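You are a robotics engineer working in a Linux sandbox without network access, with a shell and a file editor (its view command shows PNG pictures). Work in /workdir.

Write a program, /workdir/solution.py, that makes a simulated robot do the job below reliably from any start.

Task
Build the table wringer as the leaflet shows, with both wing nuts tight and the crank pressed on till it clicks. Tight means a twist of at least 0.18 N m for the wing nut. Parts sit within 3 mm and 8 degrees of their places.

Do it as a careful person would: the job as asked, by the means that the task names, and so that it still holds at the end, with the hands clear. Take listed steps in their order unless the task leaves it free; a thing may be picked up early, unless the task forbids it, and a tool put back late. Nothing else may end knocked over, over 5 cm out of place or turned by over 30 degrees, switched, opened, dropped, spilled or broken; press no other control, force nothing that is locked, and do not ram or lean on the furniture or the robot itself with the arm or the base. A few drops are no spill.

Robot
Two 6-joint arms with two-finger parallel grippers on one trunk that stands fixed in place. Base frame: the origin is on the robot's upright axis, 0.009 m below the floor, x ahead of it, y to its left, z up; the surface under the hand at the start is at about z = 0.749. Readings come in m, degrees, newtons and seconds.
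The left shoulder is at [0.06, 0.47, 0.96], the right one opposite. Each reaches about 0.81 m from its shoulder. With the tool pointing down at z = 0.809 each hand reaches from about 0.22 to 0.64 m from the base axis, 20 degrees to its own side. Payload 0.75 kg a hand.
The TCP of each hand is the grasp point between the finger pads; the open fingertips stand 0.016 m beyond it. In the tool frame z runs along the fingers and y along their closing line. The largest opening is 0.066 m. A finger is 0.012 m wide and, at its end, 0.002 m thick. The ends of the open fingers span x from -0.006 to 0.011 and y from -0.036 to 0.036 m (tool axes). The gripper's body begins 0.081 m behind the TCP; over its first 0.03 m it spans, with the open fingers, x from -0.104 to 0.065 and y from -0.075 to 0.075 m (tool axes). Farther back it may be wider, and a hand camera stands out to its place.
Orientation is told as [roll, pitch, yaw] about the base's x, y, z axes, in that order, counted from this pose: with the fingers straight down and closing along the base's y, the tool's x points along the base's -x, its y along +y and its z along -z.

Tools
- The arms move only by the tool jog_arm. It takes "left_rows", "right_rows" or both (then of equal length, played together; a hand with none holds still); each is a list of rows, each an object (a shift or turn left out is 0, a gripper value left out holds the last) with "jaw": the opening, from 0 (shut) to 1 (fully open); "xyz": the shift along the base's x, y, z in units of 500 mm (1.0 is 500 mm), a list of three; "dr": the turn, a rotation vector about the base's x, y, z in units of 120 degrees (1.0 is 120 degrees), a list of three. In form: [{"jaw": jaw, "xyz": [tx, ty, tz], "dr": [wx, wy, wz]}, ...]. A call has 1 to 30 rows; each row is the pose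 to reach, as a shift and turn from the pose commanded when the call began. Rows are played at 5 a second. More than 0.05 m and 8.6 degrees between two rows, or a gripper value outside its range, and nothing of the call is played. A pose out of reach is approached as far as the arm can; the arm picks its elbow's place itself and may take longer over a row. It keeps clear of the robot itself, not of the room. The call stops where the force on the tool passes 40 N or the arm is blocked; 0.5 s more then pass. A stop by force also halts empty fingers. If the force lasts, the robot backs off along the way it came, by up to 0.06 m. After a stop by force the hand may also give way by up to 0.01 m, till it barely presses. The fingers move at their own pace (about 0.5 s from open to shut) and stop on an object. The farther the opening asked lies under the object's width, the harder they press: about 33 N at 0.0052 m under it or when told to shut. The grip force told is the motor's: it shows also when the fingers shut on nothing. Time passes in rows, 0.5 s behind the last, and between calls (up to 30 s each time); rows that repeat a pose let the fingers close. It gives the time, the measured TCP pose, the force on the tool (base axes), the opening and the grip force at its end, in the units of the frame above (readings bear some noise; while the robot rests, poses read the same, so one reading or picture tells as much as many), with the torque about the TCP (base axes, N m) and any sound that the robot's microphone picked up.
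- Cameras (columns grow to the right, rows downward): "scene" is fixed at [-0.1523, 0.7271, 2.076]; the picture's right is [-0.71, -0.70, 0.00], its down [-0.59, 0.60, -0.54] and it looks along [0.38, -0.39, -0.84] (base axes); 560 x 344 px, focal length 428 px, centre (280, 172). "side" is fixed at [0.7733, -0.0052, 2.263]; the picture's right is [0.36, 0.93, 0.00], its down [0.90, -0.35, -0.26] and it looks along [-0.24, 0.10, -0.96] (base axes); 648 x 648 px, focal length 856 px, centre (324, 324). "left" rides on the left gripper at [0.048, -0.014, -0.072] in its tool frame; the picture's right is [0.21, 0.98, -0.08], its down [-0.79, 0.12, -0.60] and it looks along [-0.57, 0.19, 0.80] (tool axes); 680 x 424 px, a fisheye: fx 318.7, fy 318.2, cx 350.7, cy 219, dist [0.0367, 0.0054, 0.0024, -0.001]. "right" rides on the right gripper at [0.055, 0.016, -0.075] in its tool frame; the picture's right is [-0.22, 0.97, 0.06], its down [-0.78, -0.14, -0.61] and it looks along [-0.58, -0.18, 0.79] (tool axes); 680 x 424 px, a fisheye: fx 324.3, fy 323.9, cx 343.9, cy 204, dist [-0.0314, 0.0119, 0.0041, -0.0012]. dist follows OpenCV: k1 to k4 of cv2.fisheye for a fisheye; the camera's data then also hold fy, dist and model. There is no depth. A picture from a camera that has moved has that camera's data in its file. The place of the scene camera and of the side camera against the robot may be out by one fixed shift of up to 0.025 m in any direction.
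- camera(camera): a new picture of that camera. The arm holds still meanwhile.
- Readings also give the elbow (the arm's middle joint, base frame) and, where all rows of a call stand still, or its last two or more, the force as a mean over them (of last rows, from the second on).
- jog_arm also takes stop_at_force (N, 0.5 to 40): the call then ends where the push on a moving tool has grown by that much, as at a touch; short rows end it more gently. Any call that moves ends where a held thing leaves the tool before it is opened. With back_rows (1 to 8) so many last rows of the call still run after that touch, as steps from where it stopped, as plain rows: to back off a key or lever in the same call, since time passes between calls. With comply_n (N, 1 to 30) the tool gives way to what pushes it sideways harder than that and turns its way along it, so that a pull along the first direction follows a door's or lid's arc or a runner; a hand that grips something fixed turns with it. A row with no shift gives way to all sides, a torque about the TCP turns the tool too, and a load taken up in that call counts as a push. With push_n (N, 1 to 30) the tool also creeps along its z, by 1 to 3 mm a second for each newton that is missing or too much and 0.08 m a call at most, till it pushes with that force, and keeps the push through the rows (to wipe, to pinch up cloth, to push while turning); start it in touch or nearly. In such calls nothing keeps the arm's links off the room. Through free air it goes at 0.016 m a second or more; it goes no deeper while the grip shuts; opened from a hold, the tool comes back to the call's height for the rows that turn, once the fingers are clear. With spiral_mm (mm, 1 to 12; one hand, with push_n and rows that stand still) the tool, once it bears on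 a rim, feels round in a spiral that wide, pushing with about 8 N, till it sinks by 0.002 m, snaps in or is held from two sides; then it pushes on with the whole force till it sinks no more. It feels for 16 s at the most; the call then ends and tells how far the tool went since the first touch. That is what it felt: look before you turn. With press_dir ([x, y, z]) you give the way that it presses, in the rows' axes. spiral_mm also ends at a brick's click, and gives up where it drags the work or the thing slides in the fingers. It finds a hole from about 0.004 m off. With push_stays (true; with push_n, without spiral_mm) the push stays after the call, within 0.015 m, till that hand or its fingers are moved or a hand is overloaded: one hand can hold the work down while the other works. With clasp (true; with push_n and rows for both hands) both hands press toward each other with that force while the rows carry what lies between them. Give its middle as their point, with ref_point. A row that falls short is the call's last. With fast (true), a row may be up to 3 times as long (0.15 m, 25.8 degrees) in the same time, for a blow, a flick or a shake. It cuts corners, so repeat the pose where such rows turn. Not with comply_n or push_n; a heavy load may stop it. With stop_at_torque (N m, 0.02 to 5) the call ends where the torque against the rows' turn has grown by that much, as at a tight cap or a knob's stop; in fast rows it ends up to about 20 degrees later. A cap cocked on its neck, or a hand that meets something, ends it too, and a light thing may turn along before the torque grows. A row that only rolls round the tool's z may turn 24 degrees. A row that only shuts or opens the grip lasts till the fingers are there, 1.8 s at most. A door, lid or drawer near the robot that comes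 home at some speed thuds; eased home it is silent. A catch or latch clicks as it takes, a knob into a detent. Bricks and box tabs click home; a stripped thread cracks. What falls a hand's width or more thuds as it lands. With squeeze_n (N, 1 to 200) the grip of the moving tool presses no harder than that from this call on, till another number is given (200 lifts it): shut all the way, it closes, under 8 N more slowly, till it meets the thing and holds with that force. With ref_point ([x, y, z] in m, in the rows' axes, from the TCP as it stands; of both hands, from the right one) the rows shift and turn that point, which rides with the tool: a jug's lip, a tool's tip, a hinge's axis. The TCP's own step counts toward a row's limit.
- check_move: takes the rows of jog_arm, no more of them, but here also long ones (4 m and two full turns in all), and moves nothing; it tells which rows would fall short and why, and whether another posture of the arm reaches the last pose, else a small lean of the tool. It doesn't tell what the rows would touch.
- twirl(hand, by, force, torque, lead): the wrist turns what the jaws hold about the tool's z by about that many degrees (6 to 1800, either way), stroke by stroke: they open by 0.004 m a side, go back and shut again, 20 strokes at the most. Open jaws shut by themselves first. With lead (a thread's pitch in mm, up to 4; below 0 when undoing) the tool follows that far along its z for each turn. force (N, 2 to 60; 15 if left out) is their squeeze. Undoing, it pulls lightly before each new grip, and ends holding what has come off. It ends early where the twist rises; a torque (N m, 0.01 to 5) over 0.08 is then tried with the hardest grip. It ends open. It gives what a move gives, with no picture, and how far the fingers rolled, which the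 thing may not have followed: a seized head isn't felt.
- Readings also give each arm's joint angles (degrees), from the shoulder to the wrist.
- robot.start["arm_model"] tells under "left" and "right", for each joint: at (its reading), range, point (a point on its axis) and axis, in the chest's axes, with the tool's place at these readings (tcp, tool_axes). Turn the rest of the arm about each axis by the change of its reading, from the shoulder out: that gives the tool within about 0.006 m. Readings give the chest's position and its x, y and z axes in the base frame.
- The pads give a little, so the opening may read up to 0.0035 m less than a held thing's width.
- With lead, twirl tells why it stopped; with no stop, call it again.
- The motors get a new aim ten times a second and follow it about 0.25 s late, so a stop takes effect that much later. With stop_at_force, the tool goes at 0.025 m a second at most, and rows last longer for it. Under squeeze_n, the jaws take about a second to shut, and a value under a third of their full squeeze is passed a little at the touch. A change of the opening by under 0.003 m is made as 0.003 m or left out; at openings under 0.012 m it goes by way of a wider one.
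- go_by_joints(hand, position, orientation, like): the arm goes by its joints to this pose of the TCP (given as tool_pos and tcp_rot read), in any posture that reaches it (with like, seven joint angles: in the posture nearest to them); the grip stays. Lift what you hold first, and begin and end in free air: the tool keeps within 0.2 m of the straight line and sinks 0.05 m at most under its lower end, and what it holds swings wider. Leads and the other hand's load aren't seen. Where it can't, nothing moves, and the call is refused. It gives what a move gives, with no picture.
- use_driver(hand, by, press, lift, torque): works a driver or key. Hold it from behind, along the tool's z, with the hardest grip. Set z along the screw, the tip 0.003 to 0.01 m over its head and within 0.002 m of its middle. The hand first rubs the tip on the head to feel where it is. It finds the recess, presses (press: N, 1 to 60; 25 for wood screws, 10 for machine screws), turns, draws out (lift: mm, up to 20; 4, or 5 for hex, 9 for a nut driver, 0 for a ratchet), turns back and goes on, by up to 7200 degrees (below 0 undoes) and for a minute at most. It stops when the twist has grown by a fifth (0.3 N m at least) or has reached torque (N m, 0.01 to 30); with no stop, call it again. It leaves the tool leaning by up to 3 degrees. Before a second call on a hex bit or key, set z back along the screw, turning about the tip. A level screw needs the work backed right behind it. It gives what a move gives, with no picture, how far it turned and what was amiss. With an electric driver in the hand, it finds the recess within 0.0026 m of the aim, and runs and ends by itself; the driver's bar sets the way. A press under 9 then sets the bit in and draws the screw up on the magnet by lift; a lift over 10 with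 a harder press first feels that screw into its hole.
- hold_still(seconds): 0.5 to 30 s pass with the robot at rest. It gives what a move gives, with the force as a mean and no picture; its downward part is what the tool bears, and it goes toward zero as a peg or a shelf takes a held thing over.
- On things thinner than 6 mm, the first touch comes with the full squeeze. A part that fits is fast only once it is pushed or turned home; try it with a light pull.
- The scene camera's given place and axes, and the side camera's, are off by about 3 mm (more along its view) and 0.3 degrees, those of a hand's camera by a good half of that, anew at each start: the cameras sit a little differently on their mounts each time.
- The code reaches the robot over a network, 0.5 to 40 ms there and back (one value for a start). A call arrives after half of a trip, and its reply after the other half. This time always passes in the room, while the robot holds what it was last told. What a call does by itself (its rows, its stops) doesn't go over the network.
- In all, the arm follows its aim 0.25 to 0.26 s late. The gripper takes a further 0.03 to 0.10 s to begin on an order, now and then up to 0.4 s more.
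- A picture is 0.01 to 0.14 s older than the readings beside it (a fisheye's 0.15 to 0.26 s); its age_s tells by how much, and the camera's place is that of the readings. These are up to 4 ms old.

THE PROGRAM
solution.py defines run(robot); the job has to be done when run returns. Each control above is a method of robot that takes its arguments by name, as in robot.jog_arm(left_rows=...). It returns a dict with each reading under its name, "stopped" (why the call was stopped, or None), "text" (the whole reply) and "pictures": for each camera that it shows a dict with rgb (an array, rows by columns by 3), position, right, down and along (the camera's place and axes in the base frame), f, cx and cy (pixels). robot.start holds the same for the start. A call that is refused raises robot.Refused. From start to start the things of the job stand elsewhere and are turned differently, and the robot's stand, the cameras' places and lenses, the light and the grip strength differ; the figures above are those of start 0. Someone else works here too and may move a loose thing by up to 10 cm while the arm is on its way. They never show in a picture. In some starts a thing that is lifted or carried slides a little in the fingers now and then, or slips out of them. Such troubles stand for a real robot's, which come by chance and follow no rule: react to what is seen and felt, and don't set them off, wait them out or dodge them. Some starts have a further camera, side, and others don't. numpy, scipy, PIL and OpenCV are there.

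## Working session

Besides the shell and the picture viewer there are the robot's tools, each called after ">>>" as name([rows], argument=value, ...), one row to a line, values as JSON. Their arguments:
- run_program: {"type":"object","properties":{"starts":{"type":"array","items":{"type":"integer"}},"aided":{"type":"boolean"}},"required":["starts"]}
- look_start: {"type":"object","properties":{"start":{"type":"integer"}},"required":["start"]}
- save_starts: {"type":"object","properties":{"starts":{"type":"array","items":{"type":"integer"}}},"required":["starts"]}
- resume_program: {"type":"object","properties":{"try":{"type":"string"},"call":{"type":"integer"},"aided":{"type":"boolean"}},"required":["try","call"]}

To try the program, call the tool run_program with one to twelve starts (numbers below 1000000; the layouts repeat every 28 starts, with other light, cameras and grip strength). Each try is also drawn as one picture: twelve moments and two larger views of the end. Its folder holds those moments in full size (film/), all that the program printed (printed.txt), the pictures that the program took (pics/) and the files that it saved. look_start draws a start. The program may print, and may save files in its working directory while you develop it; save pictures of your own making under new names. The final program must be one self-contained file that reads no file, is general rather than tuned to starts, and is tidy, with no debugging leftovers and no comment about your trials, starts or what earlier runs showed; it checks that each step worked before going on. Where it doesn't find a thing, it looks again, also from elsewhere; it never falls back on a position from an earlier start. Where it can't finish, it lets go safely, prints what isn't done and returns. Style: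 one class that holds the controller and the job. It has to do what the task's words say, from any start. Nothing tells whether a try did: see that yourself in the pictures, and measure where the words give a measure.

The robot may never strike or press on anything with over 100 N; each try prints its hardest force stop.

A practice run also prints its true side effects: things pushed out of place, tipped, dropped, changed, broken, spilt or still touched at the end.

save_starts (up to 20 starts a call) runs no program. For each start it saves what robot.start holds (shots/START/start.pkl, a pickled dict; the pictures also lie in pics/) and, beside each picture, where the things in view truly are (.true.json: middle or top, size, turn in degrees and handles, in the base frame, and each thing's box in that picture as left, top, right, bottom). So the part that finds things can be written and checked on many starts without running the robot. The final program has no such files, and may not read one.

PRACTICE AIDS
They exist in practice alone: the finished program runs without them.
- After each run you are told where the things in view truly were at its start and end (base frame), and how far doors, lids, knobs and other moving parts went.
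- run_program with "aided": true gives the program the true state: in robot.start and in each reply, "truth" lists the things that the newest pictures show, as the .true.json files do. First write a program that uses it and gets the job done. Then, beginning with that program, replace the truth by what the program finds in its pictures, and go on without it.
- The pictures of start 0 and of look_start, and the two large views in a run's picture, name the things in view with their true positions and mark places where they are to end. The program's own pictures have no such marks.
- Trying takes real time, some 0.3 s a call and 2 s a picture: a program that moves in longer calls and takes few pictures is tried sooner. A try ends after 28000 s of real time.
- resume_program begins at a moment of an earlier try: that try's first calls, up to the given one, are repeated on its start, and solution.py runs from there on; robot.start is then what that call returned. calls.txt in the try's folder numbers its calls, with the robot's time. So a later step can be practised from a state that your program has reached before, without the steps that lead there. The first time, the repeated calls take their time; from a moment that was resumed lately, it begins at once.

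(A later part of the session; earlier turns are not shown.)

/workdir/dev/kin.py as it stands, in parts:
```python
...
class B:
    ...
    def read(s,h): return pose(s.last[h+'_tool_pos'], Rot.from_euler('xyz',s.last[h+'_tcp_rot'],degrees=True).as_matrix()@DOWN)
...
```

```bash
cd /workdir/dev; ./lo 065_start5 441 495 'frame frame' | cut -c1-130 | tail -n +2 | tail -22; grep -E "^48[3-6] " ../runs/065_start5/moves.txt | cut -c1-150; echo; ./lo 065_start24 845 880 'frame frame' | cut -c1-130| tail -n +2; grep -E "^86[2-5] " ../runs/065_start24/moves.txt | cut -c1-150; echo;  ./lo 065_start26 636 745 'frame frame|lying|twist' | cut -c1-130| tail -n +2
```

```text
 461 689 lying wing s41 w36 n109 [-0.2 -0.4 -0.4 0.5 0.5 -0.4] 
 463 691 grasp wing [1.2 1.2 1.6 -0.2 -0.3 0.1] 
 466 694 load wing s46 w40 n92 [-3.4 -0.3 1.5 0.7 0 0.8] dw -1.8
 468 699 load wing s47 w41 n91 [-0.5 0.1 0.6 0.4 0.2 1 ] dw -1.8
 470 702 down wing [0.9 -1.3 -0.1 -0.3 -0.4 -0.1] 
 472 704 LEG wing left cost 0.0 at [287.8 75.7 759.4] tilt 0 seat
 474 707 lying wing s28 w28 n100 [-2 -1.6 0 1.6 1.7 1.8] 
 476 709 lying wing s22 w21 n117 [1 -0.1 0.3 -1.5 -5.1 0.4] 
 477 710 grasp wing [0.5 0.4 0.4 0 0 -0.1] 
 480 713 load wing s34 w34 n59 [-2.7 -0.7 2.4 -0.4 -26 0.4] dw -3.1
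 482 717 load wing s27 w25 n57 [0 -0.1 0.6 0.1 -1.5 -0.2] dw -3.1
 482 717 lineup wing [-0.9 -2.3 15.9 -0.7 0.7 0 ] 
 484 719 load wing s27 w23 n60 [0.1 -0.1 -0.2 0 -1 0.1] dw -3.1
 484 719 lineup wing [0.1 -0.1 -0.2 -1.2 1.5 0 ] 
 485 722 lower 3 wing [3.8 0.6 5.3 0.8 -0.7 -0.2] 
 486 724 STOP jog_arm stopped in row 6 (left hand): the held thing left the tool; the commanded pose is now the measured one
 486 724 TEXT heard: thud
 486 724 SETBACK it has slipped out of the fingers [line>follow>follow]
 492 731 nut wing s8 w8 n94 [2.3 -0.9 -2.6 0 0 -38.9] 
 492 731 SETBACK it is not on its stud [persist>fit_part>tighten]
 494 734 LEG wing left cost 16.6 at [210.3 372 756.8] tilt 31 [338.6 109.2 751.5]
Stopped at wing nut: it is nowhere to be seen Not done: wing nut, crank
483 settle line_up 3 dq [ 0.1  1.4  1.5 -0.5 -2.8  0.8] eq [ 0.   0.  -0.   0.   0.1  0. ] err [-0.2  0.2 -0.2  0.   0.1 -0. ] sag [ 0.   1.1  0.2 -0.
485 line lower 9 dq [ 0.3  0.1  3.4 -2.1 -5.1  1.9] eq [-0.3 -0.4 -0.1 -0.5 -0.4  0.2] err [ 1.9 -3.   5.1 -0.3 -1.  -0.2] sag [ 0.   1.1  0.2 -0.2  0

 845 1281 lying wing s40 w39 n111 [-3.2 0.6 -0.4 0.4 -0.5 -4.5] 
 847 1283 lying wing s40 w37 n118 [-0.1 0 0 0.1 -0.6 0.3] 
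 849 1286 grasp wing [-0.2 0.5 -0.9 0.2 -0.1 0 ] 
 852 1288 load wing s55 w55 n88 [-0.5 -0.2 -0.2 0.7 -0.7 0 ] dw -1.8
 855 1297 load wing s47 w45 n89 [0 -0.2 1.4 1.6 -0.7 -0.9] dw -1.9
 855 1297 lineup wing [-1.8 -0.4 11.6 -0.2 2 0 ] 
 857 1298 load wing s49 w49 n91 [-0.3 0 0.5 0.8 0 0 ] dw -1.9
 857 1298 lineup wing [-0.4 -1.1 -0.3 0.5 0.9 0 ] 
 858 1301 lower 5 wing [0.5 3 6 0.9 -0.2 0 ] 
 861 1308 load wing s51 w52 n89 [0.3 0 -1.2 0.4 -2.5 0.7] dw -1.8
 861 1308 pulltest 11.1 wing [1.5 1.7 10.5 -1.2 -1 0 ] 
 861 1308 SETBACK its thread does not catch [fit_part>advance>start_nut]
 865 1321 STOP jog_arm stopped in row 15 (left hand): the held thing left the tool; the commanded pose is now the measured one
 865 1321 TEXT heard: thud
 873 1329 LEG wing left cost 14.5 at [609.8 604.1 754.3] tilt 9 [385.1 64.6 755.4]
 875 1339 lying wing s20 w21 n75 [-5.5 4.3 0.6 -11.6 3.9 -14.3] 
 875 1339 SETBACK it has moved [fit_part>advance>grasp]
 877 1342 LEG wing left cost 13.6 at [603.6 605.4 754.7] tilt 4 [385.1 64.6 755.4]
 879 1348 lying wing s31 w31 n62 [7.7 -4 -0.3 5.2 0.2 14.8] 
 879 1348 SETBACK it has moved [fit_part>advance>grasp]
The wringer is built.

 640 924 grasp wing [-0.2 1.7 -4.1 0.2 0.1 -0.2] 
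 643 927 load wing s52 w52 n91 [-0.6 0 0.3 -0.3 -0.8 0.1] dw -3.3
 645 933 load wing s44 w38 n88 [0.1 -0.1 -0.2 0.1 -0.2 -0.3] dw -3.3
 645 933 lineup wing [3.5 3.8 10.2 0.5 0.6 0 ] 
 647 935 load wing s38 w32 n89 [0.1 0 -0.2 -0.1 0.4 -0.1] dw -3.3
 647 935 lineup wing [-0.2 -0.4 -0.4 0.9 0.3 0 ] 
 648 938 lower 5 wing [1 -1.1 7.1 0.6 -0.4 0.1] 
 651 945 load wing s46 w46 n85 [-1.4 0.2 -3.1 0.5 -5.8 0.3] dw -4.4
 651 945 pulltest 10.8 wing [-4.6 2.8 12 -4 1.9 0 ] 
 651 945 SETBACK its thread does not catch [fit_part>advance>start_nut]
 656 954 down wing [0.5 0 -1.2 -0.2 -0.1 0.4] 
 658 956 LEG wing left cost 0.1 at [358.8 99.6 760.8] tilt 0 seat
 664 962 grasp wing [-0.8 1.4 -2.5 0.2 0.2 0.1] 
 667 965 load wing s44 w44 n83 [1.3 0.7 -1 -1.2 0.3 1.1] dw -3.1
 670 974 load wing s40 w36 n88 [-0.2 0.2 0.1 -1.3 -0.5 0.8] dw -3.1
 670 974 lineup wing [3.2 2.2 10.1 -1.3 -0.3 0 ] 
 672 976 load wing s41 w38 n89 [0 0.1 -0.1 -1.2 -0.2 -0.1] dw -3.1
 672 976 lineup wing [-0.2 -0.4 0.5 -1.3 -0.8 0 ] 
 673 979 lower 5 wing [-2.1 1.5 4.2 0.9 0 0.7] 
 676 986 load wing s9 w10 n79 [-1.9 0 -1.5 0 4.9 0.2] dw -7.1
 676 986 SETBACK it has slipped in the fingers [start_nut>check_load>see_load]
 683 999 down wing [0.2 1.4 -3.2 0 0.2 0.2] 
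 685 1002 LEG wing right cost 13.3 at [576.4 -256.7 758.5] tilt 1 [300.7 -55.4 758.7]
 691 1012 grasp wing [0.7 -0.5 0.4 -0.4 0 0 ] 
 694 1015 load wing s36 w34 n87 [0 0.3 1.3 0.6 -2.9 -1.3] dw -2.2
 696 1018 load wing s36 w37 n88 [-0.3 0.1 0.5 0 -0.2 -0.2] dw -2.2
 698 1022 down wing [0.5 1.2 -1.3 0.3 -0.1 -0.1] 
 700 1024 LEG wing left cost 7.8 at [305.1 -44.8 757.7] tilt 43 [491.5 678.8 750.5]
 708 1037 grasp wing [0.4 0.1 -0.2 -0.2 0.1 0.6] 
 711 1040 load wing s55 w51 n94 [0.1 0 -0.3 0.6 0.1 0.7] dw -2.0
 714 1050 load wing s50 w51 n88 [-0.8 0 0.5 0.3 3.1 0.8] dw -2.0
 716 1052 down wing [2.6 1 0.4 0.5 -0.4 0 ] 
 718 1055 LEG wing left cost 0.1 at [491.5 678.8 760.8] tilt 0 seat
 724 1062 grasp wing [2.4 1.8 1 0.2 -0.1 -0.1] 
 727 1065 load wing s50 w46 n94 [-0.5 0 -0.5 -0.3 0.6 -0.1] dw -2.0
 729 1070 load wing s43 w40 n90 [0.6 -0.1 2.6 -1.2 -0.4 0.6] dw -2.0
 729 1070 lineup wing [2.7 1.4 6.5 -1.3 0.8 0 ] 
 732 1072 load wing s38 w35 n89 [-0.3 0.1 0.5 -0.8 -0.4 -0.3] dw -2.0
 732 1072 lineup wing [-1.5 -0.9 -0.5 -0.9 0.5 0 ] 
 733 1075 lower 5 wing [-0.3 1.3 9.9 1 -0.4 -0.2] 
 735 1082 STOP jog_arm stopped in row 5 (left hand): the held thing left the tool; the commanded pose is now the measured one
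 735 1082 SETBACK it has slipped out of the fingers [line>follow>follow]
 741 1090 nut wing s44 w42 n121 [0.7 -0.9 2.7 0 0 79.4] 
 745 1096 boss w14.3 wing [1.2 -0.6 1.7 0.1 0.9 -0.3] 
The wringer is built.
```

```bash
cd /workdir/dev; cat > q22.py <<'E'
import glob,re
for f in sorted(glob.glob('/workdir/runs/0[56][0-9]_*/out.txt')):
    if int(f.split('/')[3][:3])<56: continue
    L=open(f).read().split('\n'); 
    for i,l in enumerate(L):
        if re.search(r'lower \d+ wing',l):
            v=lambda s:re.sub(r'\s+',' ',re.search(r'\[(.*?)\]',s).group(1)).split()
            lu=[x for x in L[max(i-3,0):i] if 'lineup' in x][-1]; dw=[x for x in L[max(i-4,0):i] if ' dw ' in x][-1].split('dw')[-1]
            nxt=L[i+1:i+6]; pt=[x for x in nxt if 'pulltest' in x]; sb=[x for x in nxt if 'SETBACK' in x]
            print(f.split('/')[3][:3]+f.split('/')[3][9:],l.split()[0],'lu',*v(lu)[:2],'|',*v(l)[:3],'dw',dw,'| pt',*(v(pt[0])[:3] if pt else ''),'FAIL' if sb else '')
E
python q22.py; cat ../src/g_move.py
```

```text
05612 561 lu -1.2 -0.8 | 0.8 -0.5 3.3 dw  -3.3 | pt 0.6 1.8 2.8 
05612 571 lu -0.5 0.3 | 2.8 0.5 2.1 dw  -3.7 | pt -0.3 2.9 -4.2 
05612 754 lu -0.1 0.7 | -0.5 -1.6 2.8 dw  -1.9 | pt -0. -1.6 -5.7 
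05618 758 lu -0.1 0.5 | -1. 1.1 5.1 dw  -1.9 | pt FAIL
05618 907 lu -0.1 1.4 | -0.9 0.8 2.4 dw  -1.8 | pt -1. 0.9 -7.1 
05622 470 lu -1.3 0.5 | 2. 0.1 3.3 dw  -1.9 | pt 1.4 -0.6 -5.9 
05622 608 lu 1.1 0.7 | 0.3 -1.1 3.8 dw  -1.9 | pt 0.5 -0.8 -5.4 
0563 572 lu -0.5 -0.8 | -0.1 -1. -0. dw  -1.9 | pt FAIL
0563 597 lu 1.2 -0.1 | -0.7 0. 1.7 dw  -1.9 | pt -1.8 -1.3 6.4 
0563 606 lu -0.3 0.8 | -1.3 -1.7 0.3 dw  -1.9 | pt -2.2 -3.2 -4.4 
0563 735 lu 1. -0. | 0.3 0.3 5.4 dw  -1.7 | pt -0.9 -2.3 6.3 
0563 744 lu 1. 0.6 | -0.2 -0.9 4.4 dw  -1.9 | pt -1.1 -1.4 8.3 
0563 753 lu -0.3 -0.3 | -1. 1. 6. dw  -1.9 | pt 1. -3.3 11.5 
0563 762 lu -0.1 0.1 | -0.8 -0.7 4.2 dw  -1.9 | pt -1.2 -1.6 -6.1 
0565 488 lu 0.4 -0.5 | 0.8 0.2 2.3 dw  -1.8 | pt 0.9 0. -6.3 
0565 600 lu 0.2 0.1 | -0.1 0.7 2.8 dw  -1.8 | pt -0.3 -0.1 -5.2 
0569 755 lu -0.3 0.1 | -0.5 0.3 3.9 dw  -2.0 | pt -0.6 1. -5.4 
0569 883 lu -0.1 -1.3 | -1.7 -0.4 2.1 dw  -1.8 | pt -1. -1. -6.2 
0611 580 lu -0.3 1.3 | 1.4 -1.1 2.8 dw  -1.7 | pt 1.6 -1.7 -6.4 
0611 707 lu -2.1 -0.1 | 1.5 -1.6 3.6 dw  -1.7 | pt 1.8 -1.5 -4.9 
06113 672 lu 0.5 -1.5 | 1.2 -0.2 6.6 dw  -1.9 | pt 1.1 -0.8 -8. 
06114 774 lu 0.7 0.1 | -1.2 0.1 1.6 dw  -1.9 | pt -0.5 0.5 -7.6 
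06114 879 lu 1.5 0.9 | -1.1 0.8 2.5 dw  -1.9 | pt -0.7 0.8 -6.8 
0612 656 lu -0.7 0.8 | 0.9 0.7 3.4 dw  -1.9 | pt 1. 1.3 -5.6 
0612 778 lu -1. 0.3 | -1.6 0.3 8.5 dw  -1.9 | pt 0.1 0.9 -5.5 
06127 732 lu -0.1 -0.3 | 1.4 -0. 1.5 dw  -1.9 | pt 0.7 0.9 -7.7 
06127 838 lu -0.1 0.1 | 0. 0.2 2.6 dw  -1.9 | pt 1.4 0.4 -6.4 
0614 516 lu 1.1 -1.5 | -0.3 0.3 1.8 dw  -1.7 | pt -0.1 0.9 -7.2 
0614 653 lu 0.1 0.4 | 1.3 0.8 1.7 dw  -1.7 | pt 0.6 0.3 -7.1 
0616 527 lu -0.2 -0.4 | -0.8 0.4 8.3 dw  -2.0 | pt 1. 1.5 -5.4 
0616 663 lu -0.1 -0.7 | -0.3 2.6 6.3 dw  -2.0 | pt -0.5 0.1 -5.7 
06310 707 lu -0.3 -1. | 0.4 0.5 3.3 dw  -1.6 | pt 0.5 0.3 -5.7 
06310 844 lu 1.8 -0.2 | 0.1 0.9 3.3 dw  -1.6 | pt -0.5 -0.4 -4.8 
06311 566 lu 0.8 -1.8 | 0.7 0.1 1.9 dw  -1.7 | pt 0.9 0.6 -7.7 
06311 685 lu 0.7 0.2 | 1.1 2.7 4.9 dw  -1.7 | pt 1. -0.6 -7.1 
06312 552 lu 0.5 -1.2 | 0.6 0.8 3.8 dw  -1.9 | pt 1.6 1.2 -5.3 
06312 724 lu 2.2 -0.4 | -0.9 -0.8 7.3 dw  -1.9 | pt -0.7 0.6 -3.4 
0637 498 lu 0.9 0.4 | 0.2 -0.6 2.7 dw  -2.0 | pt 1.5 -0.7 -6.9 
0637 624 lu 0.6 -0.1 | 0.4 -1.1 3.4 dw  -1.7 | pt 1.1 -0.7 -6.3 
0638 940 lu -0.5 -0.6 | 1.6 1.4 3.8 dw  -1.8 | pt -0.4 -0.7 -5.1 
0638 1087 lu 0.9 -1.4 | -0.7 2.6 3.5 dw  -1.8 | pt -1. -1. -6.3 
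06416 914 lu 0.1 -0.3 | -0.5 -0.8 2.3 dw  -3.6 | pt -0.8 -0.6 -7. 
06416 1017 lu -0.7 -0.9 | -0.1 1.5 1.3 dw  -1.8 | pt 0.8 -0.5 -6.3 
06417 509 lu 0. -0.6 | -0.3 2.3 2.5 dw  -2.0 | pt -0.7 2. -4.8 
06417 659 lu -1.5 -0.6 | 2. 1.9 7.8 dw  -2.0 | pt -2. 1.3 -5.7 
06419 507 lu -0.9 -0.2 | 2.1 0.7 4.5 dw  -1.8 | pt 2.3 1. -5.1 
06419 653 lu 1.3 -0.6 | -0.2 2. 4.7 dw  -1.8 | pt -0.1 0.5 -5.2 
06420 655 lu -0.1 0.1 | 2.2 1.7 3.8 dw  -1.8 | pt 1.9 1.7 -4.7 
06420 787 lu -0.1 -0.6 | 0.6 1.3 2.7 dw  -3.5 | pt -1.7 0.9 -5.5 
06421 485 lu -0.9 0. | -0.9 -1.8 2.5 dw  -2.0 | pt 3.1 0.8 7.9 
06421 494 lu 0.6 -0.2 | 0. -0.5 1.3 dw  -6.3 | pt 1.9 -1.7 6. 
06421 503 lu 0.7 -0.7 | 0.4 -1.3 1.4 dw  -6.3 | pt 0.3 -1.2 5.7 
06421 512 lu 0.1 -0.1 | -0. 0.2 -0.5 dw  -6.5 | pt -0.6 -2.2 4.4 
06421 521 lu 0.8 0. | 0.2 -0.1 -1. dw  -6.5 | pt -0.4 5.3 -2.1 
06421 563 lu 0.3 -0.6 | -1.9 0.7 2.3 dw  -2.0 | pt -1. -0.1 -5.9 
06421 672 lu -0.2 1.2 | -0. -0.7 6. dw  -2.0 | pt -1.7 0.6 -5.8 
06423 716 lu 0.5 0.3 | -2.4 -0.4 0.2 dw  -1.4 | pt -1.2 -1.7 5.9 
06423 725 lu 1. 0. | -1.8 0. -0.6 dw  -1.6 | pt -2.6 -0.3 3.8 
06423 734 lu 0.2 0.3 | -0.8 -1. 5.7 dw  -1.6 | pt -2.8 -0.4 6.1 
06423 743 lu 0.6 0.5 | -0.6 -0.6 1.2 dw  -1.6 | pt -2. -1.3 9. 
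06423 752 lu -0. 0.8 | 0.1 -0.7 5.9 dw  -1.6 | pt -2.1 -1.4 9.7 
06423 761 lu 0.4 0.4 | -0.7 -0.7 5.8 dw  -1.6 | pt -2.2 -0.5 5.7 
06423 770 lu 0.9 0. | -1.5 -0.3 5.3 dw  -1.6 | pt -2.9 -1.5 8.7 
06423 779 lu -0.6 -0.2 | -0.2 -0.6 0.3 dw  -1.6 | pt -3.2 -2.8 -3.8 FAIL
06423 979 lu 0.2 1.1 | -0.2 -1.9 -0.6 dw  -1.4 | pt 0.3 -2.1 -9.2 
06524 723 lu 0.9 0.5 | 0.8 0.9 5.2 dw  -1.7 | pt -1.2 0.6 -3.9 
06524 858 lu -0.4 -1.1 | 0.5 3. 6. dw  -1.9 | pt 1.5 1.7 10.5 FAIL
06524 1031 lu -0. 0.3 | -1.6 0.4 3.5 dw  -1.8 | pt -1.2 -1.2 -5.6 
06525 643 lu 0.6 -0.8 | 1.3 0.5 8.1 dw  -1.9 | pt 1.8 -0.4 -3.6 
06525 792 lu -0.3 -0.9 | -0. 1.6 5.7 dw  -1.9 | pt -0.5 -0.7 -3.6 
06526 648 lu -0.2 -0.4 | 1. -1.1 7.1 dw  -3.3 | pt -4.6 2.8 12. FAIL
06526 673 lu -0.2 -0.4 | -2.1 1.5 4.2 dw  -3.1 | pt FAIL
06526 733 lu -1.5 -0.9 | -0.3 1.3 9.9 dw  -2.0 | pt FAIL
06526 861 lu 0.5 -0.8 | -0.3 1.2 4.2 dw  -3.9 | pt -1.6 1.3 -5. 
0653 564 lu 0.3 1. | -1.7 -0.3 1.5 dw  -2.0 | pt -1.3 0.2 -6.7 
0655 485 lu 0.1 -0.1 | 3.8 0.6 5.3 dw  -3.1 | pt FAIL
0655 523 lu 0.7 -1.2 | 1.7 0.2 4.9 dw  -1.8 | pt 0.6 -0.3 -4.1 


# ---------------------------------------------------------------- the controller and the job

# Poses high over the table: azimuth, radius, tilt and roll, as for the left hand.
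OUTLOOKS = [(22, 0.44, 5, 0), (10, 0.22, -15, -25), (-15, 0.24, -15, 0), (-55, 0.36, -12, 25),
            (-50, 0.49, 10, 0), (-25, 0.5, 12, -20), (-5, 0.42, -10, 0)]
PARKED = (5, 0.24, -5, 0)
# The pan's way into its pocket: along it, towards the gripped side and up, how far it is tipped and
# turned, and the newtons with which it is pushed along and aside.
PAN_PATH = [(-9, -5, 15, 1, 0, 0, 0), (-9, -5, 4, 1, 0, 0, 0), (-9, 2, 4, 1, 0, 0, 1),
            (3, 2, 4, 1, 0, 2.3, 0.7), (2, 1.5, -2, 0, 0, 2, 0.5), (0, 1.5, -1, 0, 2, 0, 0.7),
            (0, 1.5, -1, 0, -2, 0, 0.7), (0, 0, -1, 0, 0, 0, 0)]
SEAT_SLACK = {"pan": (7, 4, 3, 2, 1.5, 2), "crank": (4, 1.5, 1.5, 7, 4, 3)}
# How parts may miss their seats: the pan lies on the rim, rollers slide, the crank droops and turns.
MISSES = {"pan": [shift(x * MM, 0, z * MM) for x, z in ((0, 0), (0, 5), (-10, 5), (10, 5))],
          "cream roller": shift(MM * np.array([0, -6, 6])), "grey roller": shift(MM * np.array([0, -6, 6])),
          "crank": [shift(z=out * MM) @ ry(0.8 * out) @ rz(turn)
                    for out in (0, 6, 11, 16) for turn in range(-45, 46, 15)]}
MOST_LEAD = 0.056   # with its command farther ahead than this, an arm counts as blocked
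SNUG, TIGHT, PITCH = 0.13, 0.42, 1 * MM   # twists in N m: a nut begins to bear, and is surely tight
THREAD = 5.5 * MM   # how high over its seat a loose nut rests
SPOT_CORNERS = np.array([(x, y, 0.003) for x in (-0.012, 0.012) for y in (-0.012, 0.012)])


class Setback(Exception):
    """A step did not work out."""


class WringerJob:
    def __init__(self, robot):
        self.robot = robot
        self.arms = {name: Record(name=name, bias=np.zeros(11), lens_shift=SAME, tint=None,
                                  sag=np.zeros(6), load=None, command=None) for name in HANDS}
        for hand, arm in self.arms.items():
            arm.mount = inv(read_tool(robot.start, hand)) @ camera_of(robot.start["pictures"][hand])[1]
        self.table, self.scale, self.busy = 0.74, 1.0, None
        self.snapped = self.frame_astray = False
        self.sightings, self.things, self.swept = [], [], []
        self.note(robot.start)

    # ------------------------------------------------------------ moving

    def note(self, reply):
        self.reply = reply
        self.snapped |= any(sound in str(reply.get("heard")) for sound in ("snap", "click"))
        for arm in self.arms.values():
            arm.joints = postures(arm.name, read_tool(reply, arm.name))
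            arm.tool = biased(arm.name, arm.bias, arm.joints)
            arm.width = reply[arm.name + "_width"]
        return reply

    def learn_sag(self, arm, travel):
        """Learns how far the joints rest from their command, friction aside."""
        lag = arm.joints - postures(arm.name, arm.command)
        shown = np.where(np.abs(travel) > 0.13, lag + np.sign(travel) * PLAY,
                         np.clip(arm.sag, lag - PLAY, lag + PLAY))
        arm.sag = np.clip(arm.sag + (0.85 if norm(travel) > 10 else 0.6) * (shown - arm.sag), -4, 4)
        arm.aim = arm.joints

    def reset_command(self, arm, joints):
        """Goes to a posture by an absolute order, after which the commanded pose is known."""
        pose = forward(arm.name, joints)
        turn = Rotation.from_matrix((pose @ DOWN)[:3, :3]).as_euler("xyz", degrees=True)
        side = -OUTWARD[arm.name]
        like = np.insert(joints * [side, 1, 1, side, 1, side], 2, 0)
        self.note(self.robot.go_by_joints(hand=arm.name, position=pose[:3, 3].tolist(),
                                          orientation=turn.tolist(), like=like.tolist()))
        arm.command, arm.aim, arm.sag, arm.in_step = pose, arm.joints, arm.joints - joints, True

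    def follow(self, arm, path, opening=None, free=True, **options):
        """Plays postures as rows, leading each joint by its sag and friction.

        free tells that the move ends without touching anything. Gives why it stopped, if it did.
        """
        orders, mark, before = [], arm.aim, arm.joints
        lead = np.clip(postures(arm.name, arm.command) + arm.sag - arm.aim, -PLAY, PLAY) * 0.7
        for joints in path:
            going = np.abs(joints - mark) > 0.05
            before = np.where(going & ((joints - mark) * lead < 0), mark, before)
            lead = np.where(going, np.sign(joints - mark) * PLAY, lead)
            mark = np.where(going, joints, mark)
            orders.append(forward(arm.name, joints - arm.sag + lead))
        jaw = {} if opening is None else {"jaw": float(np.clip(opening / OPEN, 0, 1))}
        for first in range(0, len(orders), 30):
            poses = [arm.command, *orders[first:first + 30]]
            strides = norm(np.reshape([gap(b, a) for a, b in zip(poses, poses[1:])], (-1, 2, 3)))
            fast = {"fast": True} if (strides > (0.049, 0.148)).any() else {}
            rows = [{"xyz": (step[:3] / 0.5).tolist(), "dr": (np.degrees(step[3:]) / 120).tolist(),
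                     **jaw} for step in (gap(pose, arm.command) for pose in poses[1:])]
            self.note(self.robot.jog_arm(**{arm.name + "_rows": rows}, **fast, **options))
            arm.command, arm.aim = poses[-1], path[-1]
            if self.reply["stopped"]:
                self.lose_step(arm)
                if "left the tool" in self.reply["stopped"]:
                    raise Setback("it has slipped out of the fingers")
                return self.reply["stopped"]
        if free:
            self.learn_sag(arm, arm.joints - before)
        return None

    def lose_step(self, arm):
        """After a stop the robot commands the pose that it has reached."""
        arm.command, arm.aim, arm.in_step = forward(arm.name, arm.joints - arm.sag), arm.joints, False

    def line(self, arm, *poses, pace=0.03, **options):
        """Moves the tool straight from pose to pose."""
        rows = [arm.aim]
        for pose in poses:
            start = biased(arm.name, arm.bias, rows[-1])
            step = gap(pose, start)
            path = solve(arm, np.array([moved(start, t * step) for t in np.linspace(0, 1, 25)]))
            if leeway(path).min() < min(-4, leeway(path[0])):
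                raise Setback("it is out of reach")
            rows.extend(paced(arm.name, path, pace))
        return self.follow(arm, rows[1:], **options)

    def settle(self, arm, pose, within=1.0, tries=3):
        """Corrects the tool until it is within some millimetres of a pose, sideways above all."""
        for _ in range(tries):
            error = gap(pose, arm.tool)
            if norm(error[3:]) < np.radians(0.7 * within):
                error[3:] = 0
            if norm(error * [1, 1, 0.35, 0.03, 0.03, 0.03]) < within * MM:
                return
            goal = solve(arm, moved(arm.tool, error))
            self.follow(arm, paced(arm.name, np.linspace(arm.aim, goal, 3), 0.015))

    def push(self, arm, tools, forces, rows=3):
        """Takes the tool through poses, leading the soft joints so that the fingertips exert forces."""
        path = [arm.aim]
        for joints, force in zip(solve(arm, np.reshape(tools, (-1, 4, 4))), np.reshape(forces, (-1, 3))):
            levers = levers_of(arm.name, joints)
            led = joints + np.degrees(levers @ force / STIFFNESS)
            most = np.degrees(MOST_LEAD / max(norm(levers[0]), 0.49))
            led[0] = np.clip(led[0], arm.joints[0] - most, arm.joints[0] + most)
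            path.extend(np.linspace(path[-1], led, 1 + rows + int(np.abs(led - path[-1]).max() / 2))[1:])
        return self.follow(arm, path[1:], free=False)

    def shove(self, arm, goal, way, most):
        """Presses along a way towards a pose, ever harder up to most newtons, and then eases off."""
        levers = levers_of(arm.name, arm.joints)
        give = way @ (levers.T / STIFFNESS @ levers) @ way
        lead, aside, left = 0, np.zeros(3), gap(goal, arm.tool)[:3] @ way
        for _ in range(50):
            if left < 0.6 * MM or lead > min(MOST_LEAD, most * give):
                break
            lead += np.clip(0.8 * left, MM, max(2.5 * give, 2 * MM))
            if self.push(arm, shift(*aside - way * left) @ goal, way * lead / give):
                break
            error = gap(goal, arm.tool)[:3]
            self.trace("prod F%.1f r%.0f/%.0f" % (lead / give, -way @ self.reply["left_ft_force"], norm(np.array(self.reply["left_ft_force"]))), None, self.frame, gap(inv(self.frame.pose) @ arm.tool, inv(self.frame.pose) @ goal))
            lead, left = max(lead - left + error @ way, 0), error @ way
            aside = 0.6 * (aside + error - left * way)
        self.push(arm, arm.tool, way * min(0.15 * lead / give, 5), 5)

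    def take_turn(self, arm):
        """Only one arm at a time leaves its parking place."""
        if self.busy is not None and self.busy is not arm:
            self.go_aloft(self.busy, PARKED)
        self.busy = arm

    def travel(self, arm, pose, opening=None):
        """Moves the tool to a pose by a route that keeps it and its load clear of everything."""
        self.take_turn(arm)
        goal = solve(arm, pose)
        if leeway(goal) < -4:
            raise Setback("it is out of reach")
        carried = finger_points(max(arm.width, opening or 0))
        if arm.load:
            carried = np.vstack([carried, apply(arm.hold, sketch(arm.load.kind.form))])
        route, clear = safest_route(arm, goal, carried, self.ground(arm.load))
        paces = np.array([9, 12, 14, 17, 22, 32, 40 if arm.load else 60]) * MM
        if self.follow(arm, paced(arm.name, route, minimum_filter1d(paces[clear], 5)), opening):
            raise Setback("the arm was stopped on its way")
        if not arm.in_step:
            self.reset_command(arm, postures(arm.name, arm.command))

    def go_aloft(self, arm, outlook):
        azimuth, radius, tilt, roll = outlook
        side = OUTWARD[arm.name]
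        pose = polar(arm.name, side * azimuth, radius, 1.08, tilt, side * roll)
        if arm.command is None:
            self.reset_command(arm, solve(arm, pose))
        else:
            self.travel(arm, pose, OPEN)
        self.busy = None if outlook is PARKED else arm
```

```bash
cd /workdir/dev; ./lo 065_start9 473 600 'frame frame|lying|grasp|lineup' | cut -c1-130 | tail -n +2 | head -60
```

```text
 473 690 ends 0.44 cream [0 0 0 0 0 0.] 
 473 690 == checkpoint grey1 cpu 98
 473 690 LEG grey left cost 0.0 at [291.7 111.2 773.5] tilt 0 seat
 481 700 load grey s69 w34 n82 [0.5 0.1 0.1 0.1 0 -0.2] dw -0.8
 483 706 load grey s61 w30 n82 [-0.2 0 0.1 0 0 0 ] dw -0.8
 486 708 load grey s62 w31 n79 [-0.2 0 0 0 0 0 ] dw -0.8
 487 711 lower 46 grey [-0.9 0.7 0.8 -0.2 0.1 0 ] 
 488 713 lower -1 grey [-0.4 0.9 3.4 0 0.1 0 ] 
 492 717 seated grey s45 w30 n74 [-0.8 -0.2 1.4 -0.4 -0.1 0 ] 
 492 717 SEAT grey [0 -0.8 1.5 0 -0.3 0.1] [-0.3 -1 3 ] tilt 90 yaw -163.0 z [0.854, 0.901]
 494 719 seated grey s41 w36 n177 [-1.2 0.8 2.5 -0.1 0 0 ] 
 494 719 SEAT grey [-0.7 -0.9 2.6 0 -0.2 0.1] [-0.3 -1 3 ] tilt 90 yaw -163.0 z [0.854, 0.901]
 496 722 seated grey s55 w32 n91 [-2.1 0 2.7 0 0 0.4] 
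 496 722 SEAT grey [-0.7 -1 4.1 0 0.3 0.1] [-0.3 -1 3 ] tilt 90 yaw -163.0 z [0.854, 0.901]
 498 725 seated grey s52 w42 n98 [-0.8 0.7 3.3 0.1 0 0 ] 
 498 725 SEAT grey [-0.8 -0.9 3 0 -0.2 0 ] [-0.3 -1 3 ] tilt 90 yaw -163.0 z [0.854, 0.901]
 498 725 LEG grey left cost 0.0 at [455.7 488.5 881 ] tilt 0 seat
 506 735 load grey s58 w30 n76 [-0.7 -0.1 0.6 0 -0.5 0.2] dw -0.8
 508 737 load grey s60 w34 n76 [0 0 0 0 -0.1 0 ] dw -0.8
 510 738 load grey s62 w32 n78 [0 0 0 0 0 -0.] dw -0.8
 511 741 lower 46 grey [-0.1 1.2 3.2 0.5 -0.1 0 ] 
 512 743 lower -1 grey [0 1.1 4.5 0.6 0 0.1] 
 516 747 seated grey s45 w26 n71 [-0.9 0.5 1.9 -0.2 -0.1 0 ] 
 516 747 SEAT grey [-0.8 -0.7 2.3 0 -0.1 0.1] [-1.3 -0.6 3 ] tilt 90 yaw -163.0 z [0.856, 0.9]
 518 750 seated grey s42 w39 n183 [-1.4 1.5 2.2 -0.1 0 0.1] 
 518 750 SEAT grey [-1.5 -0.8 2.6 0 -0.2 0.1] [-1.3 -0.6 3 ] tilt 90 yaw -163.0 z [0.856, 0.9]
 520 753 seated grey s56 w39 n93 [-1.9 0.8 2.5 -0.1 0 0.4] 
 520 753 SEAT grey [-1.5 -0.9 3.4 0 0 0.1] [-1.3 -0.6 3 ] tilt 90 yaw -163.0 z [0.856, 0.9]
 522 756 seated grey s52 w41 n99 [-1 1.3 3.5 0.1 0 -0.1] 
 522 756 SEAT grey [-1.5 -0.9 3.2 0 -0.1 0.1] [-1.3 -0.6 3 ] tilt 90 yaw -163.0 z [0.856, 0.9]
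 522 756 LEG grey left cost 0.1 at [455.5 489.3 881.2] tilt 15 seat
 530 767 load grey s61 w41 n84 [1 0 0.9 0 1.8 0.2] dw -0.4
 532 770 load grey s61 w47 n80 [0.6 0 -0.2 0 -0.1 0 ] dw -0.4
 534 771 load grey s59 w44 n81 [0.2 0 0 0 0 0 ] dw -0.4
 535 774 lower 46 grey [0.8 0.3 3.6 0.5 -0.3 -0.5] 
 536 776 lower -1 grey [1.2 0.6 4.8 0.8 -0.5 -0.3] 
 540 780 seated grey s49 w35 n181 [0.6 -2.6 2.5 0.4 0.1 -0.2] 
 540 780 SEAT grey [2.7 -0.2 2.7 0 0.4 -0.2] [2.9 -0.9 3 ] tilt 90 yaw 17.0 z [0.855, 0.901]
 542 783 seated grey s48 w48 n93 [0.3 -2.2 2.4 -0.1 0 -0.2] 
 542 783 SEAT grey [2.3 -0.2 2.6 0 0.4 -0.2] [2.9 -0.9 3 ] tilt 90 yaw 17.0 z [0.855, 0.901]
 544 785 seated grey s48 w27 n72 [0.6 -1.8 2.9 -0.6 -0.2 0.2] 
 544 785 SEAT grey [2.3 -0.2 3 0 0.2 -0.2] [2.9 -0.9 3 ] tilt 90 yaw 17.0 z [0.855, 0.901]
 546 789 seated grey s60 w58 n127 [0.9 -2.7 3.5 0.1 0 -0.4] 
 546 789 SEAT grey [2.5 -0.2 3 0 0.1 -0.2] [2.9 -0.9 3 ] tilt 90 yaw 17.0 z [0.855, 0.901]
 559 807 seated grey s42 w25 n75 [-0.9 2.5 0.5 -0.3 -0.1 0.2] 
 559 807 SEAT grey [-0.4 -0.7 2.5 0 -0.1 0 ] [-1.3 -0.6 3 ] tilt 90 yaw 17.0 z [0.854, 0.902]
 561 809 seated grey s41 w38 n178 [-1.3 3.4 0.7 -0.5 -0.1 0.2] 
 561 809 SEAT grey [-1.1 -0.7 2.6 0 -0.3 0 ] [-1.3 -0.6 3 ] tilt 90 yaw 17.0 z [0.854, 0.902]
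 563 812 seated grey s55 w35 n93 [-1.8 2.6 0.9 -0.2 -0.1 0.4] 
 563 812 SEAT grey [-1 -0.8 3.6 0 0 0 ] [-1.3 -0.6 3 ] tilt 90 yaw 17.0 z [0.854, 0.902]
 565 816 seated grey s53 w41 n97 [-0.9 3.3 1.4 0 0 -0.1] 
 565 816 SEAT grey [-1.1 -0.8 2.9 0 -0.2 0 ] [-1.3 -0.6 3 ] tilt 90 yaw 17.0 z [0.854, 0.902]
 565 816 LEG grey left cost 0.1 at [455.7 488.9 881 ] tilt 15 seat
 573 827 load grey s57 w40 n77 [1.2 0 1.6 0 1.7 0.3] dw -0.4
 575 829 load grey s57 w46 n80 [0.6 0.1 -0.1 0 -0.1 0 ] dw -0.4
 577 831 load grey s59 w48 n84 [0 0 0 0 0 -0.] dw -0.4
 578 831 load grey s57 w48 n84 [0.1 0 -0.1 0 0 0 ] dw -0.4
 579 834 lower 46 grey [0.9 -0.1 1.7 -0.1 0 -0.1] 
 580 836 lower -1 grey [1 1 2.7 0.1 0 -0.1] 
 584 841 seated grey s49 w42 n175 [0.4 -2.8 2.5 0.4 0.1 -0.1] 
```

```bash
cd /workdir/dev; cat > q23.py <<'E'
import glob,re,numpy as np,collections
D=collections.defaultdict(list)
for f in sorted(glob.glob('/workdir/runs/06[1-9]_*/out.txt')):
    L=open(f).read().split('\n'); last=None
    for i,l in enumerate(L):
        if ' SEAT ' in l: last=l
        if 'checkpoint' in l and last and 'end' not in l:
            v=[np.array(x.split(),float) for x in re.findall(r'\[([^\],]*?)\]',last)]
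            if len(v)>1: D[last.split()[3]].append(np.r_[v[0],v[1]])
            last=None
np.set_printoptions(suppress=True,precision=1,linewidth=200)
for k,v in D.items():
    v=np.array(v); print(k,len(v),'mean',v.mean(0),'sd',v.std(0),'sd diff',(v[:,:3]-v[:,6:]).std(0))
E
python q23.py; sed -n 76,205p ../src/k_fasten.py
```

```text
pan 27 mean [ 1.   0.5  0.   0.1 -0.1  0.1  1.2  0.4  1.1] sd [0.8 1.1 0.7 1.  0.4 0.2 0.7 1.1 0.5] sd diff [0.6 0.6 0.7]
beari 54 mean [-0.1  0.   0.   0.   0.  -0.1  0.1 -0.1  0.3] sd [0.9 0.4 0.7 0.4 0.7 0.7 1.  1.7 0.4] sd diff [0.7 1.7 0.8]
cream 26 mean [ 0.2  0.1  1.1  0.  -0.1 -0.   0.2  0.   1.7] sd [0.7 0.6 0.6 0.  0.4 0.1 0.9 0.6 0.5] sd diff [0.6 0.5 0.5]
grey 25 mean [ 0.1  0.   1.   0.  -0.   0.   0.1  0.   1.4] sd [0.5 0.8 0.7 0.  0.2 0.1 1.  0.7 0.4] sd diff [0.7 0.5 0.6]
brass 49 mean [-0.1  0.  -1.  -0.1  0.1  0.1  0.1  0.1 -1.6] sd [0.7 0.5 0.8 1.3 0.6 0.5 0.9 1.8 0.5] sd diff [0.8 1.8 0.8]
buffe 48 mean [ 0.1  0.2 -0.6 -0.3 -0.   0.   0.1  0.1  0. ] sd [0.5 1.3 0.9 1.3 0.4 0.  0.8 2.1 0.6] sd diff [0.8 1.9 0.9]
bar 24 mean [-0.1  0.1 -0.   0.   0.  -0.   0.   0.1  1.2] sd [0.9 0.9 1.  0.5 0.3 0.2 1.1 0.9 0.6] sd diff [0.6 0.4 1. ]

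    def feel_for_shaft(self, arm, base, seat):
        """Rubs the hub lightly across the shaft's end, this way and that, until it has slid on."""
        def place():
            return gap(inv(base) @ arm.tool @ arm.hold, seat)[:3]

        centre, offset, drag, idle = np.zeros(2), np.zeros(2), 1.0, 0
        for way in rz(152 * np.arange(45))[:, :2, 0]:
            before, reach = place(), min(0.5 + 0.7 * idle, 3 + 0.1 * idle) * MM
            self.trace("feel %.1f d%.1f" % (reach * 1e3, drag), None, arm.load, gap(inv(base) @ arm.tool @ arm.hold, seat))
            pose = base @ shift(before[0], *(centre + offset + reach * way)) @ seat @ inv(arm.hold)
            force = [-2.5 - 0.12 * idle - 1.5 * (before[0] < 15 * MM), *(min(drag, idle / 2) * way)]
            if idle > np.interp(before[0] / MM, [3, 7, 9], [-1, 3, 20]) or self.push(arm, pose, base[:3, :3] @ force, 6):
                break
            lag, idle = centre + reach * way - place()[1:], idle + 1
            offset, drag = offset + 0.15 * lag, np.clip(drag + 0.15 * lag @ way / MM, 0, 2.5)
            if before[0] - place()[0] > MM and place()[0] < 20 * MM * self.scale:
                centre, offset, idle = centre + min(0.1 + 0.2 * idle, 0.7) * (place()[1:] - centre), offset / 2, 0
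        return place()[0] < 8 * MM

    def slip_crank_on(self, arm, seat):
        """Slides the crank's hub onto the shaft, up to its catch."""
        self.snapped, base = False, self.frame.pose
        lined_up, entry, _ = np.array(STAGES["crank"]) * self.scale * MM
        self.travel(arm, base @ shift(lined_up, 0, 0.015) @ seat @ inv(arm.hold))
        for _ in range(3):
            for ahead in (22, 16, 12, 8, 4, 0):   # small steps, from which the joints' sag is learnt
                self.line(arm, base @ shift(entry + ahead * MM) @ seat @ inv(arm.hold), pace=0.006, free=ahead > 0)
                if ahead in (22, 12):
                    base = self.see_frame(self.check_load(arm), 2, 0.5)
            if self.feel_for_shaft(arm, base, seat) and self.check_load(arm) and self.feel_for_shaft(arm, base, seat):
                depth = gap(inv(base) @ arm.tool @ arm.hold, seat)[0]
                self.ease_off_crank(arm, -base[:3, 0])
                self.expect_rollers(min(depth - 2 * MM, 0))
                return self.leave_at(arm, self.frame.pose @ shift(depth) @ seat_of("crank", 1, self.scale))
            self.line(arm, shift(*base[:3, 0] * 0.03) @ arm.tool, pace=0.008)
        raise Setback("it does not go on")

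    def ease_off_crank(self, arm, inward):
        """Lets go with a finger braking the hub, so that the handle sinks without shaking it off."""
        resting, width, side = arm.tool, arm.width, np.copysign(1, -arm.tool[2, 1])
        self.set_jaws(arm, 0, 4)
        for room in (0.002, 0.004, 0.006):
            self.push(arm, resting @ shift(y=side * room), 7 * side * resting[:3, 1] + inward)
            self.set_jaws(arm, width + 2 * room)
            self.trace("feel open", None, arm.load, gap(arm.tool, resting))
        self.push(arm, resting, inward, 50)
        self.trace("feel eased", None, arm.load, gap(arm.tool, resting))

    def press_crank(self, crank):
        """Sees to it that the crank has clicked home, and that the rollers are back in place."""
        if not self.snapped:
            error, hub = self.seat_error(crank), HUB_END * self.scale * MM
            start, goal = hub + error[0], (125 * self.scale + 61) * MM
            if start > goal + MM:
                self.prod(1, start, goal, 80.5, droop=0.022 * max(error[4], 0))
            self.clamp_crank()
        self.persist(self.centre_rollers, tries=6)   # pushed to their stop, they leave it no room to click
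        if not self.snapped:
            raise Setback("it does not click home")
        return True

    def clamp_crank(self):
        """Squeezes the crank's hub towards the cheek, with the inner finger holding the shaft."""
        arm, paths = self.arms["left"], clamp_paths(self.scale)
        easiest = effort(arm, self.frame.pose @ paths, OPEN, self.surroundings(), 0).max(1).argmin()
        side, path = SIDES[easiest], paths[easiest]
        self.travel(arm, self.frame.pose @ path[0], OPEN)
        base = self.see_frame(self.look(arm))
        for tool in base @ path[1:4]:
            self.line(arm, tool, pace=0.005)
        for tool, lean in zip(base @ path[4:], (0, 2.5, 2)):   # it feels its way along the cheek
            astride = not self.push(arm, tool, lean * base[:3, 0], 6) and norm(gap(arm.tool, tool)[:2]) < 0.007
            self.trace("clamp at", None, self.frame, gap(inv(base) @ arm.tool, inv(base) @ tool))
            if not astride:
                break
        else:
            self.push(arm, base @ path[-1], base[:3, :3] @ [0, 6 * side, -24])
            self.set_jaws(arm, 0)
            self.trace("clamp shut %.1f" % (arm.width * 1e3), None, self.frame, gap(inv(base) @ arm.tool, path[-1]))
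            if not self.snapped:   # let go at once, the catch would throw the crank off
                self.set_jaws(arm, 0, 2)
            self.set_jaws(arm, OPEN)
            self.push(arm, tool, base[:3, 0])
            self.expect_rollers(-5 * MM)
        self.push(arm, base @ path[5], base[:3, 0] * astride, 6)
        self.line(arm, *base @ path[[3, 0]], pace=0.01)
        if not astride:
            raise Setback("the fingers do not get astride its hub")

    def expect_rollers(self, offset):
        """Notes how far along the rollers have slid together, and with them a crank that is on."""
        for thing in self.things:
            name = thing.kind.name
            if name in ("cream roller", "grey roller", "crank") and thing.placed:
                thing.pose = self.frame.pose @ shift(offset) @ seat_of(name, 1, self.scale)

    def centre_rollers(self):
        """Pushes the worse of the rollers back by its shaft's end; tells whether both then sit."""
        for allowed in np.linspace(1.4, 2.2, 5) * MM:
            offs = [self.seat_error(self.named(name)[0])[0] for name in ("cream roller", "grey roller")]
            upper = np.abs(offs).argmax()
            if abs(offs[upper]) < (2.2 * MM if abs(np.mean(offs)) < 0.6 * MM else allowed):
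                return True
            end, x = np.sign(offs[upper]), 156 if upper or offs[0] < 0 else HUB_END
            short = min(0.45 * np.ptp(offs), 1.5 * MM) - 0.5 * MM   # it draws the other one along
            self.prod(end, *x * self.scale * MM + np.array([abs(offs[upper]), short]), 80.5 + 40 * upper)
            self.expect_rollers(0.2 * np.mean(offs))
        return False

    def prod(self, end, start, goal, height, droop=0.0):
        """Pushes what stands out at an end of the wringer from one x to another, by the fingertips."""
        arm, way = self.arms["left"], np.array([-end, 0, 0])
        tools = rz(90 - 90 * end) @ shift(goal, 0, height * self.scale * MM) @ PRODS
        ahead = shift(end * (start - goal), 0, -droop)
        ends = self.frame.pose @ np.array([SAME, shift(*-way * 0.016) @ ahead])[:, None] @ tools
        ground = self.surroundings(*self.named("crank") * int(height > 100))
        costs = effort(arm, ends, 0, ground, 0).max(0) - 3 * tools[:, :3, 2] @ way
        if np.isinf(costs.min()):
            raise Setback("no finger can reach its end")
        tool = tools[costs.argmin()]
        self.travel(arm, ends[1, costs.argmin()] @ shift(z=-0.06), OPEN)
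        base = self.see_frame(self.look(arm), 2, 0.5)
        self.set_jaws(arm, 0)
        for back in (0.016, 0.01, 0.006, 0.003, 0):
            self.line(arm, base @ ahead @ shift(*-way * back) @ tool, pace=0.006, free=back > 0.004)
        self.shove(arm, base @ tool, base[:3, :3] @ way, 24)
        self.trace("prod %.1f" % ((start - goal) * 1e3), None, self.frame, gap(inv(base) @ arm.tool, tool))
        clear = base @ ahead @ shift(*-way * 0.008) @ tool
        self.line(arm, clear, clear @ shift(z=-0.06), pace=0.012)
```

```bash
cd /workdir/dev; grep -h -B1 "feel open" ../runs/06[1-5]_*/out.txt | grep -E "feel [0-9]" | sed -E 's/.*crank \[([^]]*)\].*/\1/' | awk '{y+=$2;z+=$3;yy+=$2*$2;zz+=$3*$3;n++}END{print n,y/n,z/n,sqrt(yy/n-y*y/n/n),sqrt(zz/n-z*z/n/n)}'; awk '$1>1240 && $1<1750' ../runs/065_start24/out.txt | grep -E "SEAT|prod [0-9-]|SETB" | awk '{k=$3 $4; if(k!=p && l)print l; p=k; l=$0}' | sed -E 's/ +/ /g; s/ tilt.*yaw.*//' | cut -c1-150 | head -50
```

```text
20 0.2 1.315 1.1131 0.828417
1257 2027 SEAT cream [-8.1 -0.6 1. 0. 0. -0.2] [-7.8 0.6 2.3]
1265 2040 SEAT grey [-8.1 -1.4 0.2 0. 0.1 -0.1] [-7.9 -1. 1.8]
1285 2067 prod 8.6 frame [ 9.5 2.5 -0.1 -0.2 0.1 -0.9] T eng 22.4 yz [ 4.7 -27.7] tilt 90 cream -2.8 grey 9.2
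1294 2087 SEAT cream [-3.2 -0.5 1.2 0. -0.1 -0.5] [-2.9 1.3 2.3]
1302 2101 SEAT grey [ 9.1 -1.4 -0.1 -0. 0.2 0. ] [ 9.2 -0.9 1.8]
1320 2128 prod 8.1 frame [-9.9 6. -0.2 -0.2 0.2 1.7] T eng 22.4 yz [ 4.2 -27.7] tilt 90 cream -6.8 grey -9.1
1329 2150 SEAT cream [-6.3 0.3 0.3 0. 0.3 -0.1] [-6.8 0.8 2.3]
1337 2164 SEAT grey [-8.7 -0.8 0. -0. 0.1 0.3] [-9.1 -0.1 1.8]
1353 2186 prod 8.1 frame [ 7.9 1.5 1.8 -0.7 -0.6 -1. ] T eng 21.4 yz [ 4.7 -27.7] tilt 90 cream -3.8 grey 8.2
1362 2206 SEAT cream [-3.4 -0.5 1.2 0. -0.4 -0.5] [-3.8 1.1 2.3]
1370 2219 SEAT grey [ 6.9 -1.4 -0. 0. 0.2 -0. ] [ 8.2 -1. 1.8]
1392 2251 prod 5.9 frame [-0.1 1.6 2. 0.2 -0.7 0.4] T eng 21.5 yz [ 5.1 -26.7] tilt 90 cream -8.8 grey 1.1
1401 2273 SEAT cream [-8.1 0.4 0.2 0. 0.3 -0. ] [-8.8 0.5 2.3]
1409 2287 SEAT grey [ 0.5 -1.4 -0.1 0. 0.1 -0. ] [ 1.1 -0.9 1.8]
1431 2316 prod 7.1 frame [ 3.4 -0.2 0.2 -0.4 -0.7 -0.2] T eng 22.5 yz [ 5.3 -27.7] tilt 90 cream 2.2 grey 10.2
1440 2335 SEAT cream [ 2.1 -0.3 0.8 0. 0.2 -0.2] [2.2 0.9 2.3]
1448 2349 SEAT grey [ 9. -1.4 0.1 0. 0.1 -0. ] [ 9.2 -0.9 1.8]
1466 2376 prod 8.0 frame [-9.8 5.6 0.6 -0.5 -0.2 1.5] T eng 22.4 yz [ 4.8 -27.7] tilt 90 cream -1.9 grey -9.1
1475 2398 SEAT cream [-1.3 0.5 0.2 -0. 0.3 0. ] [-1.9 1.4 2.3]
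1483 2412 SEAT grey [-8.6 -0.7 0. -0. 0. 0.3] [-9.1 -0.1 1.8]
1502 2437 prod 7.6 frame [ 9.9 3.7 1. -0.1 -0.3 -1.1] T eng 22.5 yz [ 5.4 -27.7] tilt 90 cream 3.2 grey 9.2
1511 2456 SEAT cream [ 2.9 -0.2 0.8 0. 0.2 -0.3] [3.2 1. 2.3]
1519 2470 SEAT grey [ 8.4 -1.4 0.1 0. 0.1 -0. ] [ 9.2 -0.9 1.8]
1538 2498 prod 7.4 frame [-9.5 4.6 -0.6 -0.4 -0. 1.8] T eng 21.4 yz [ 4.9 -27.7] tilt 90 cream -1.9 grey -10.0
1547 2520 SEAT cream [-0.8 0.4 0.1 -0. 0.4 0. ] [-1.9 1.4 2.3]
1555 2534 SEAT grey [-8.8 -1. 0. -0. 0.2 0.3] [-9.1 -0.1 1.8]
1573 2558 prod 7.8 frame [ 5.7 2.3 1.5 -0.5 -0.2 -0.4] T eng 22.5 yz [ 5.4 -27.7] tilt 90 cream 3.2 grey 8.2
1582 2577 SEAT cream [ 3. -0.2 0.7 0. 0.3 -0.2] [3.2 1. 2.3]
1590 2591 SEAT grey [ 8. -1.3 -0.1 -0. 0.2 0. ] [ 8.2 -1. 1.8]
1610 2620 prod 7.0 frame [-10. 4.9 0.7 -0. 0.2 1.2] T eng 22.4 yz [ 4.8 -27.7] tilt 90 cream -1.9 grey -9.1
1619 2642 SEAT cream [-1.1 0.5 0.1 0. 0.3 -0. ] [-1.9 1.4 2.3]
1627 2657 SEAT grey [-8.7 -0.6 -0.1 -0. 0.1 0.3] [-9.1 -0.1 1.8]
1647 2683 prod 7.7 frame [10.7 3.5 0.1 0. -0.1 -1.6] T eng 21.5 yz [ 5.6 -27.7] tilt 90 cream 3.2 grey 9.2
1656 2702 SEAT cream [ 3.3 -0.3 1. 0. -0.1 -0.3] [3.2 1. 2.3]
1664 2716 SEAT grey [ 8.7 -1.4 0.1 0. 0.1 -0. ] [ 9.2 -0.9 1.8]
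1681 2743 prod 7.7 frame [-6.3 4.4 0.4 -0.6 0.4 1.1] T eng 22.4 yz [ 5.1 -27.7] tilt 90 cream 0.1 grey -8.1
1690 2764 SEAT cream [-0.9 0.5 0.1 0. 0.4 -0. ] [0.1 1.6 2.3]
1698 2778 SEAT grey [-8.2 -1.1 -0.1 -0. 0.1 0.1] [-8.1 -0. 1.8]
1720 2807 prod 7.2 frame [0.1 2.2 2.5 0.3 0.1 0.2] T eng 22.4 yz [ 4.8 -27.7] tilt 90 cream 6.2 grey -0.9
1729 2826 SEAT cream [ 5.4 -0. 0.7 0. 0.4 -0.1] [6.2 1.4 2.3]
```

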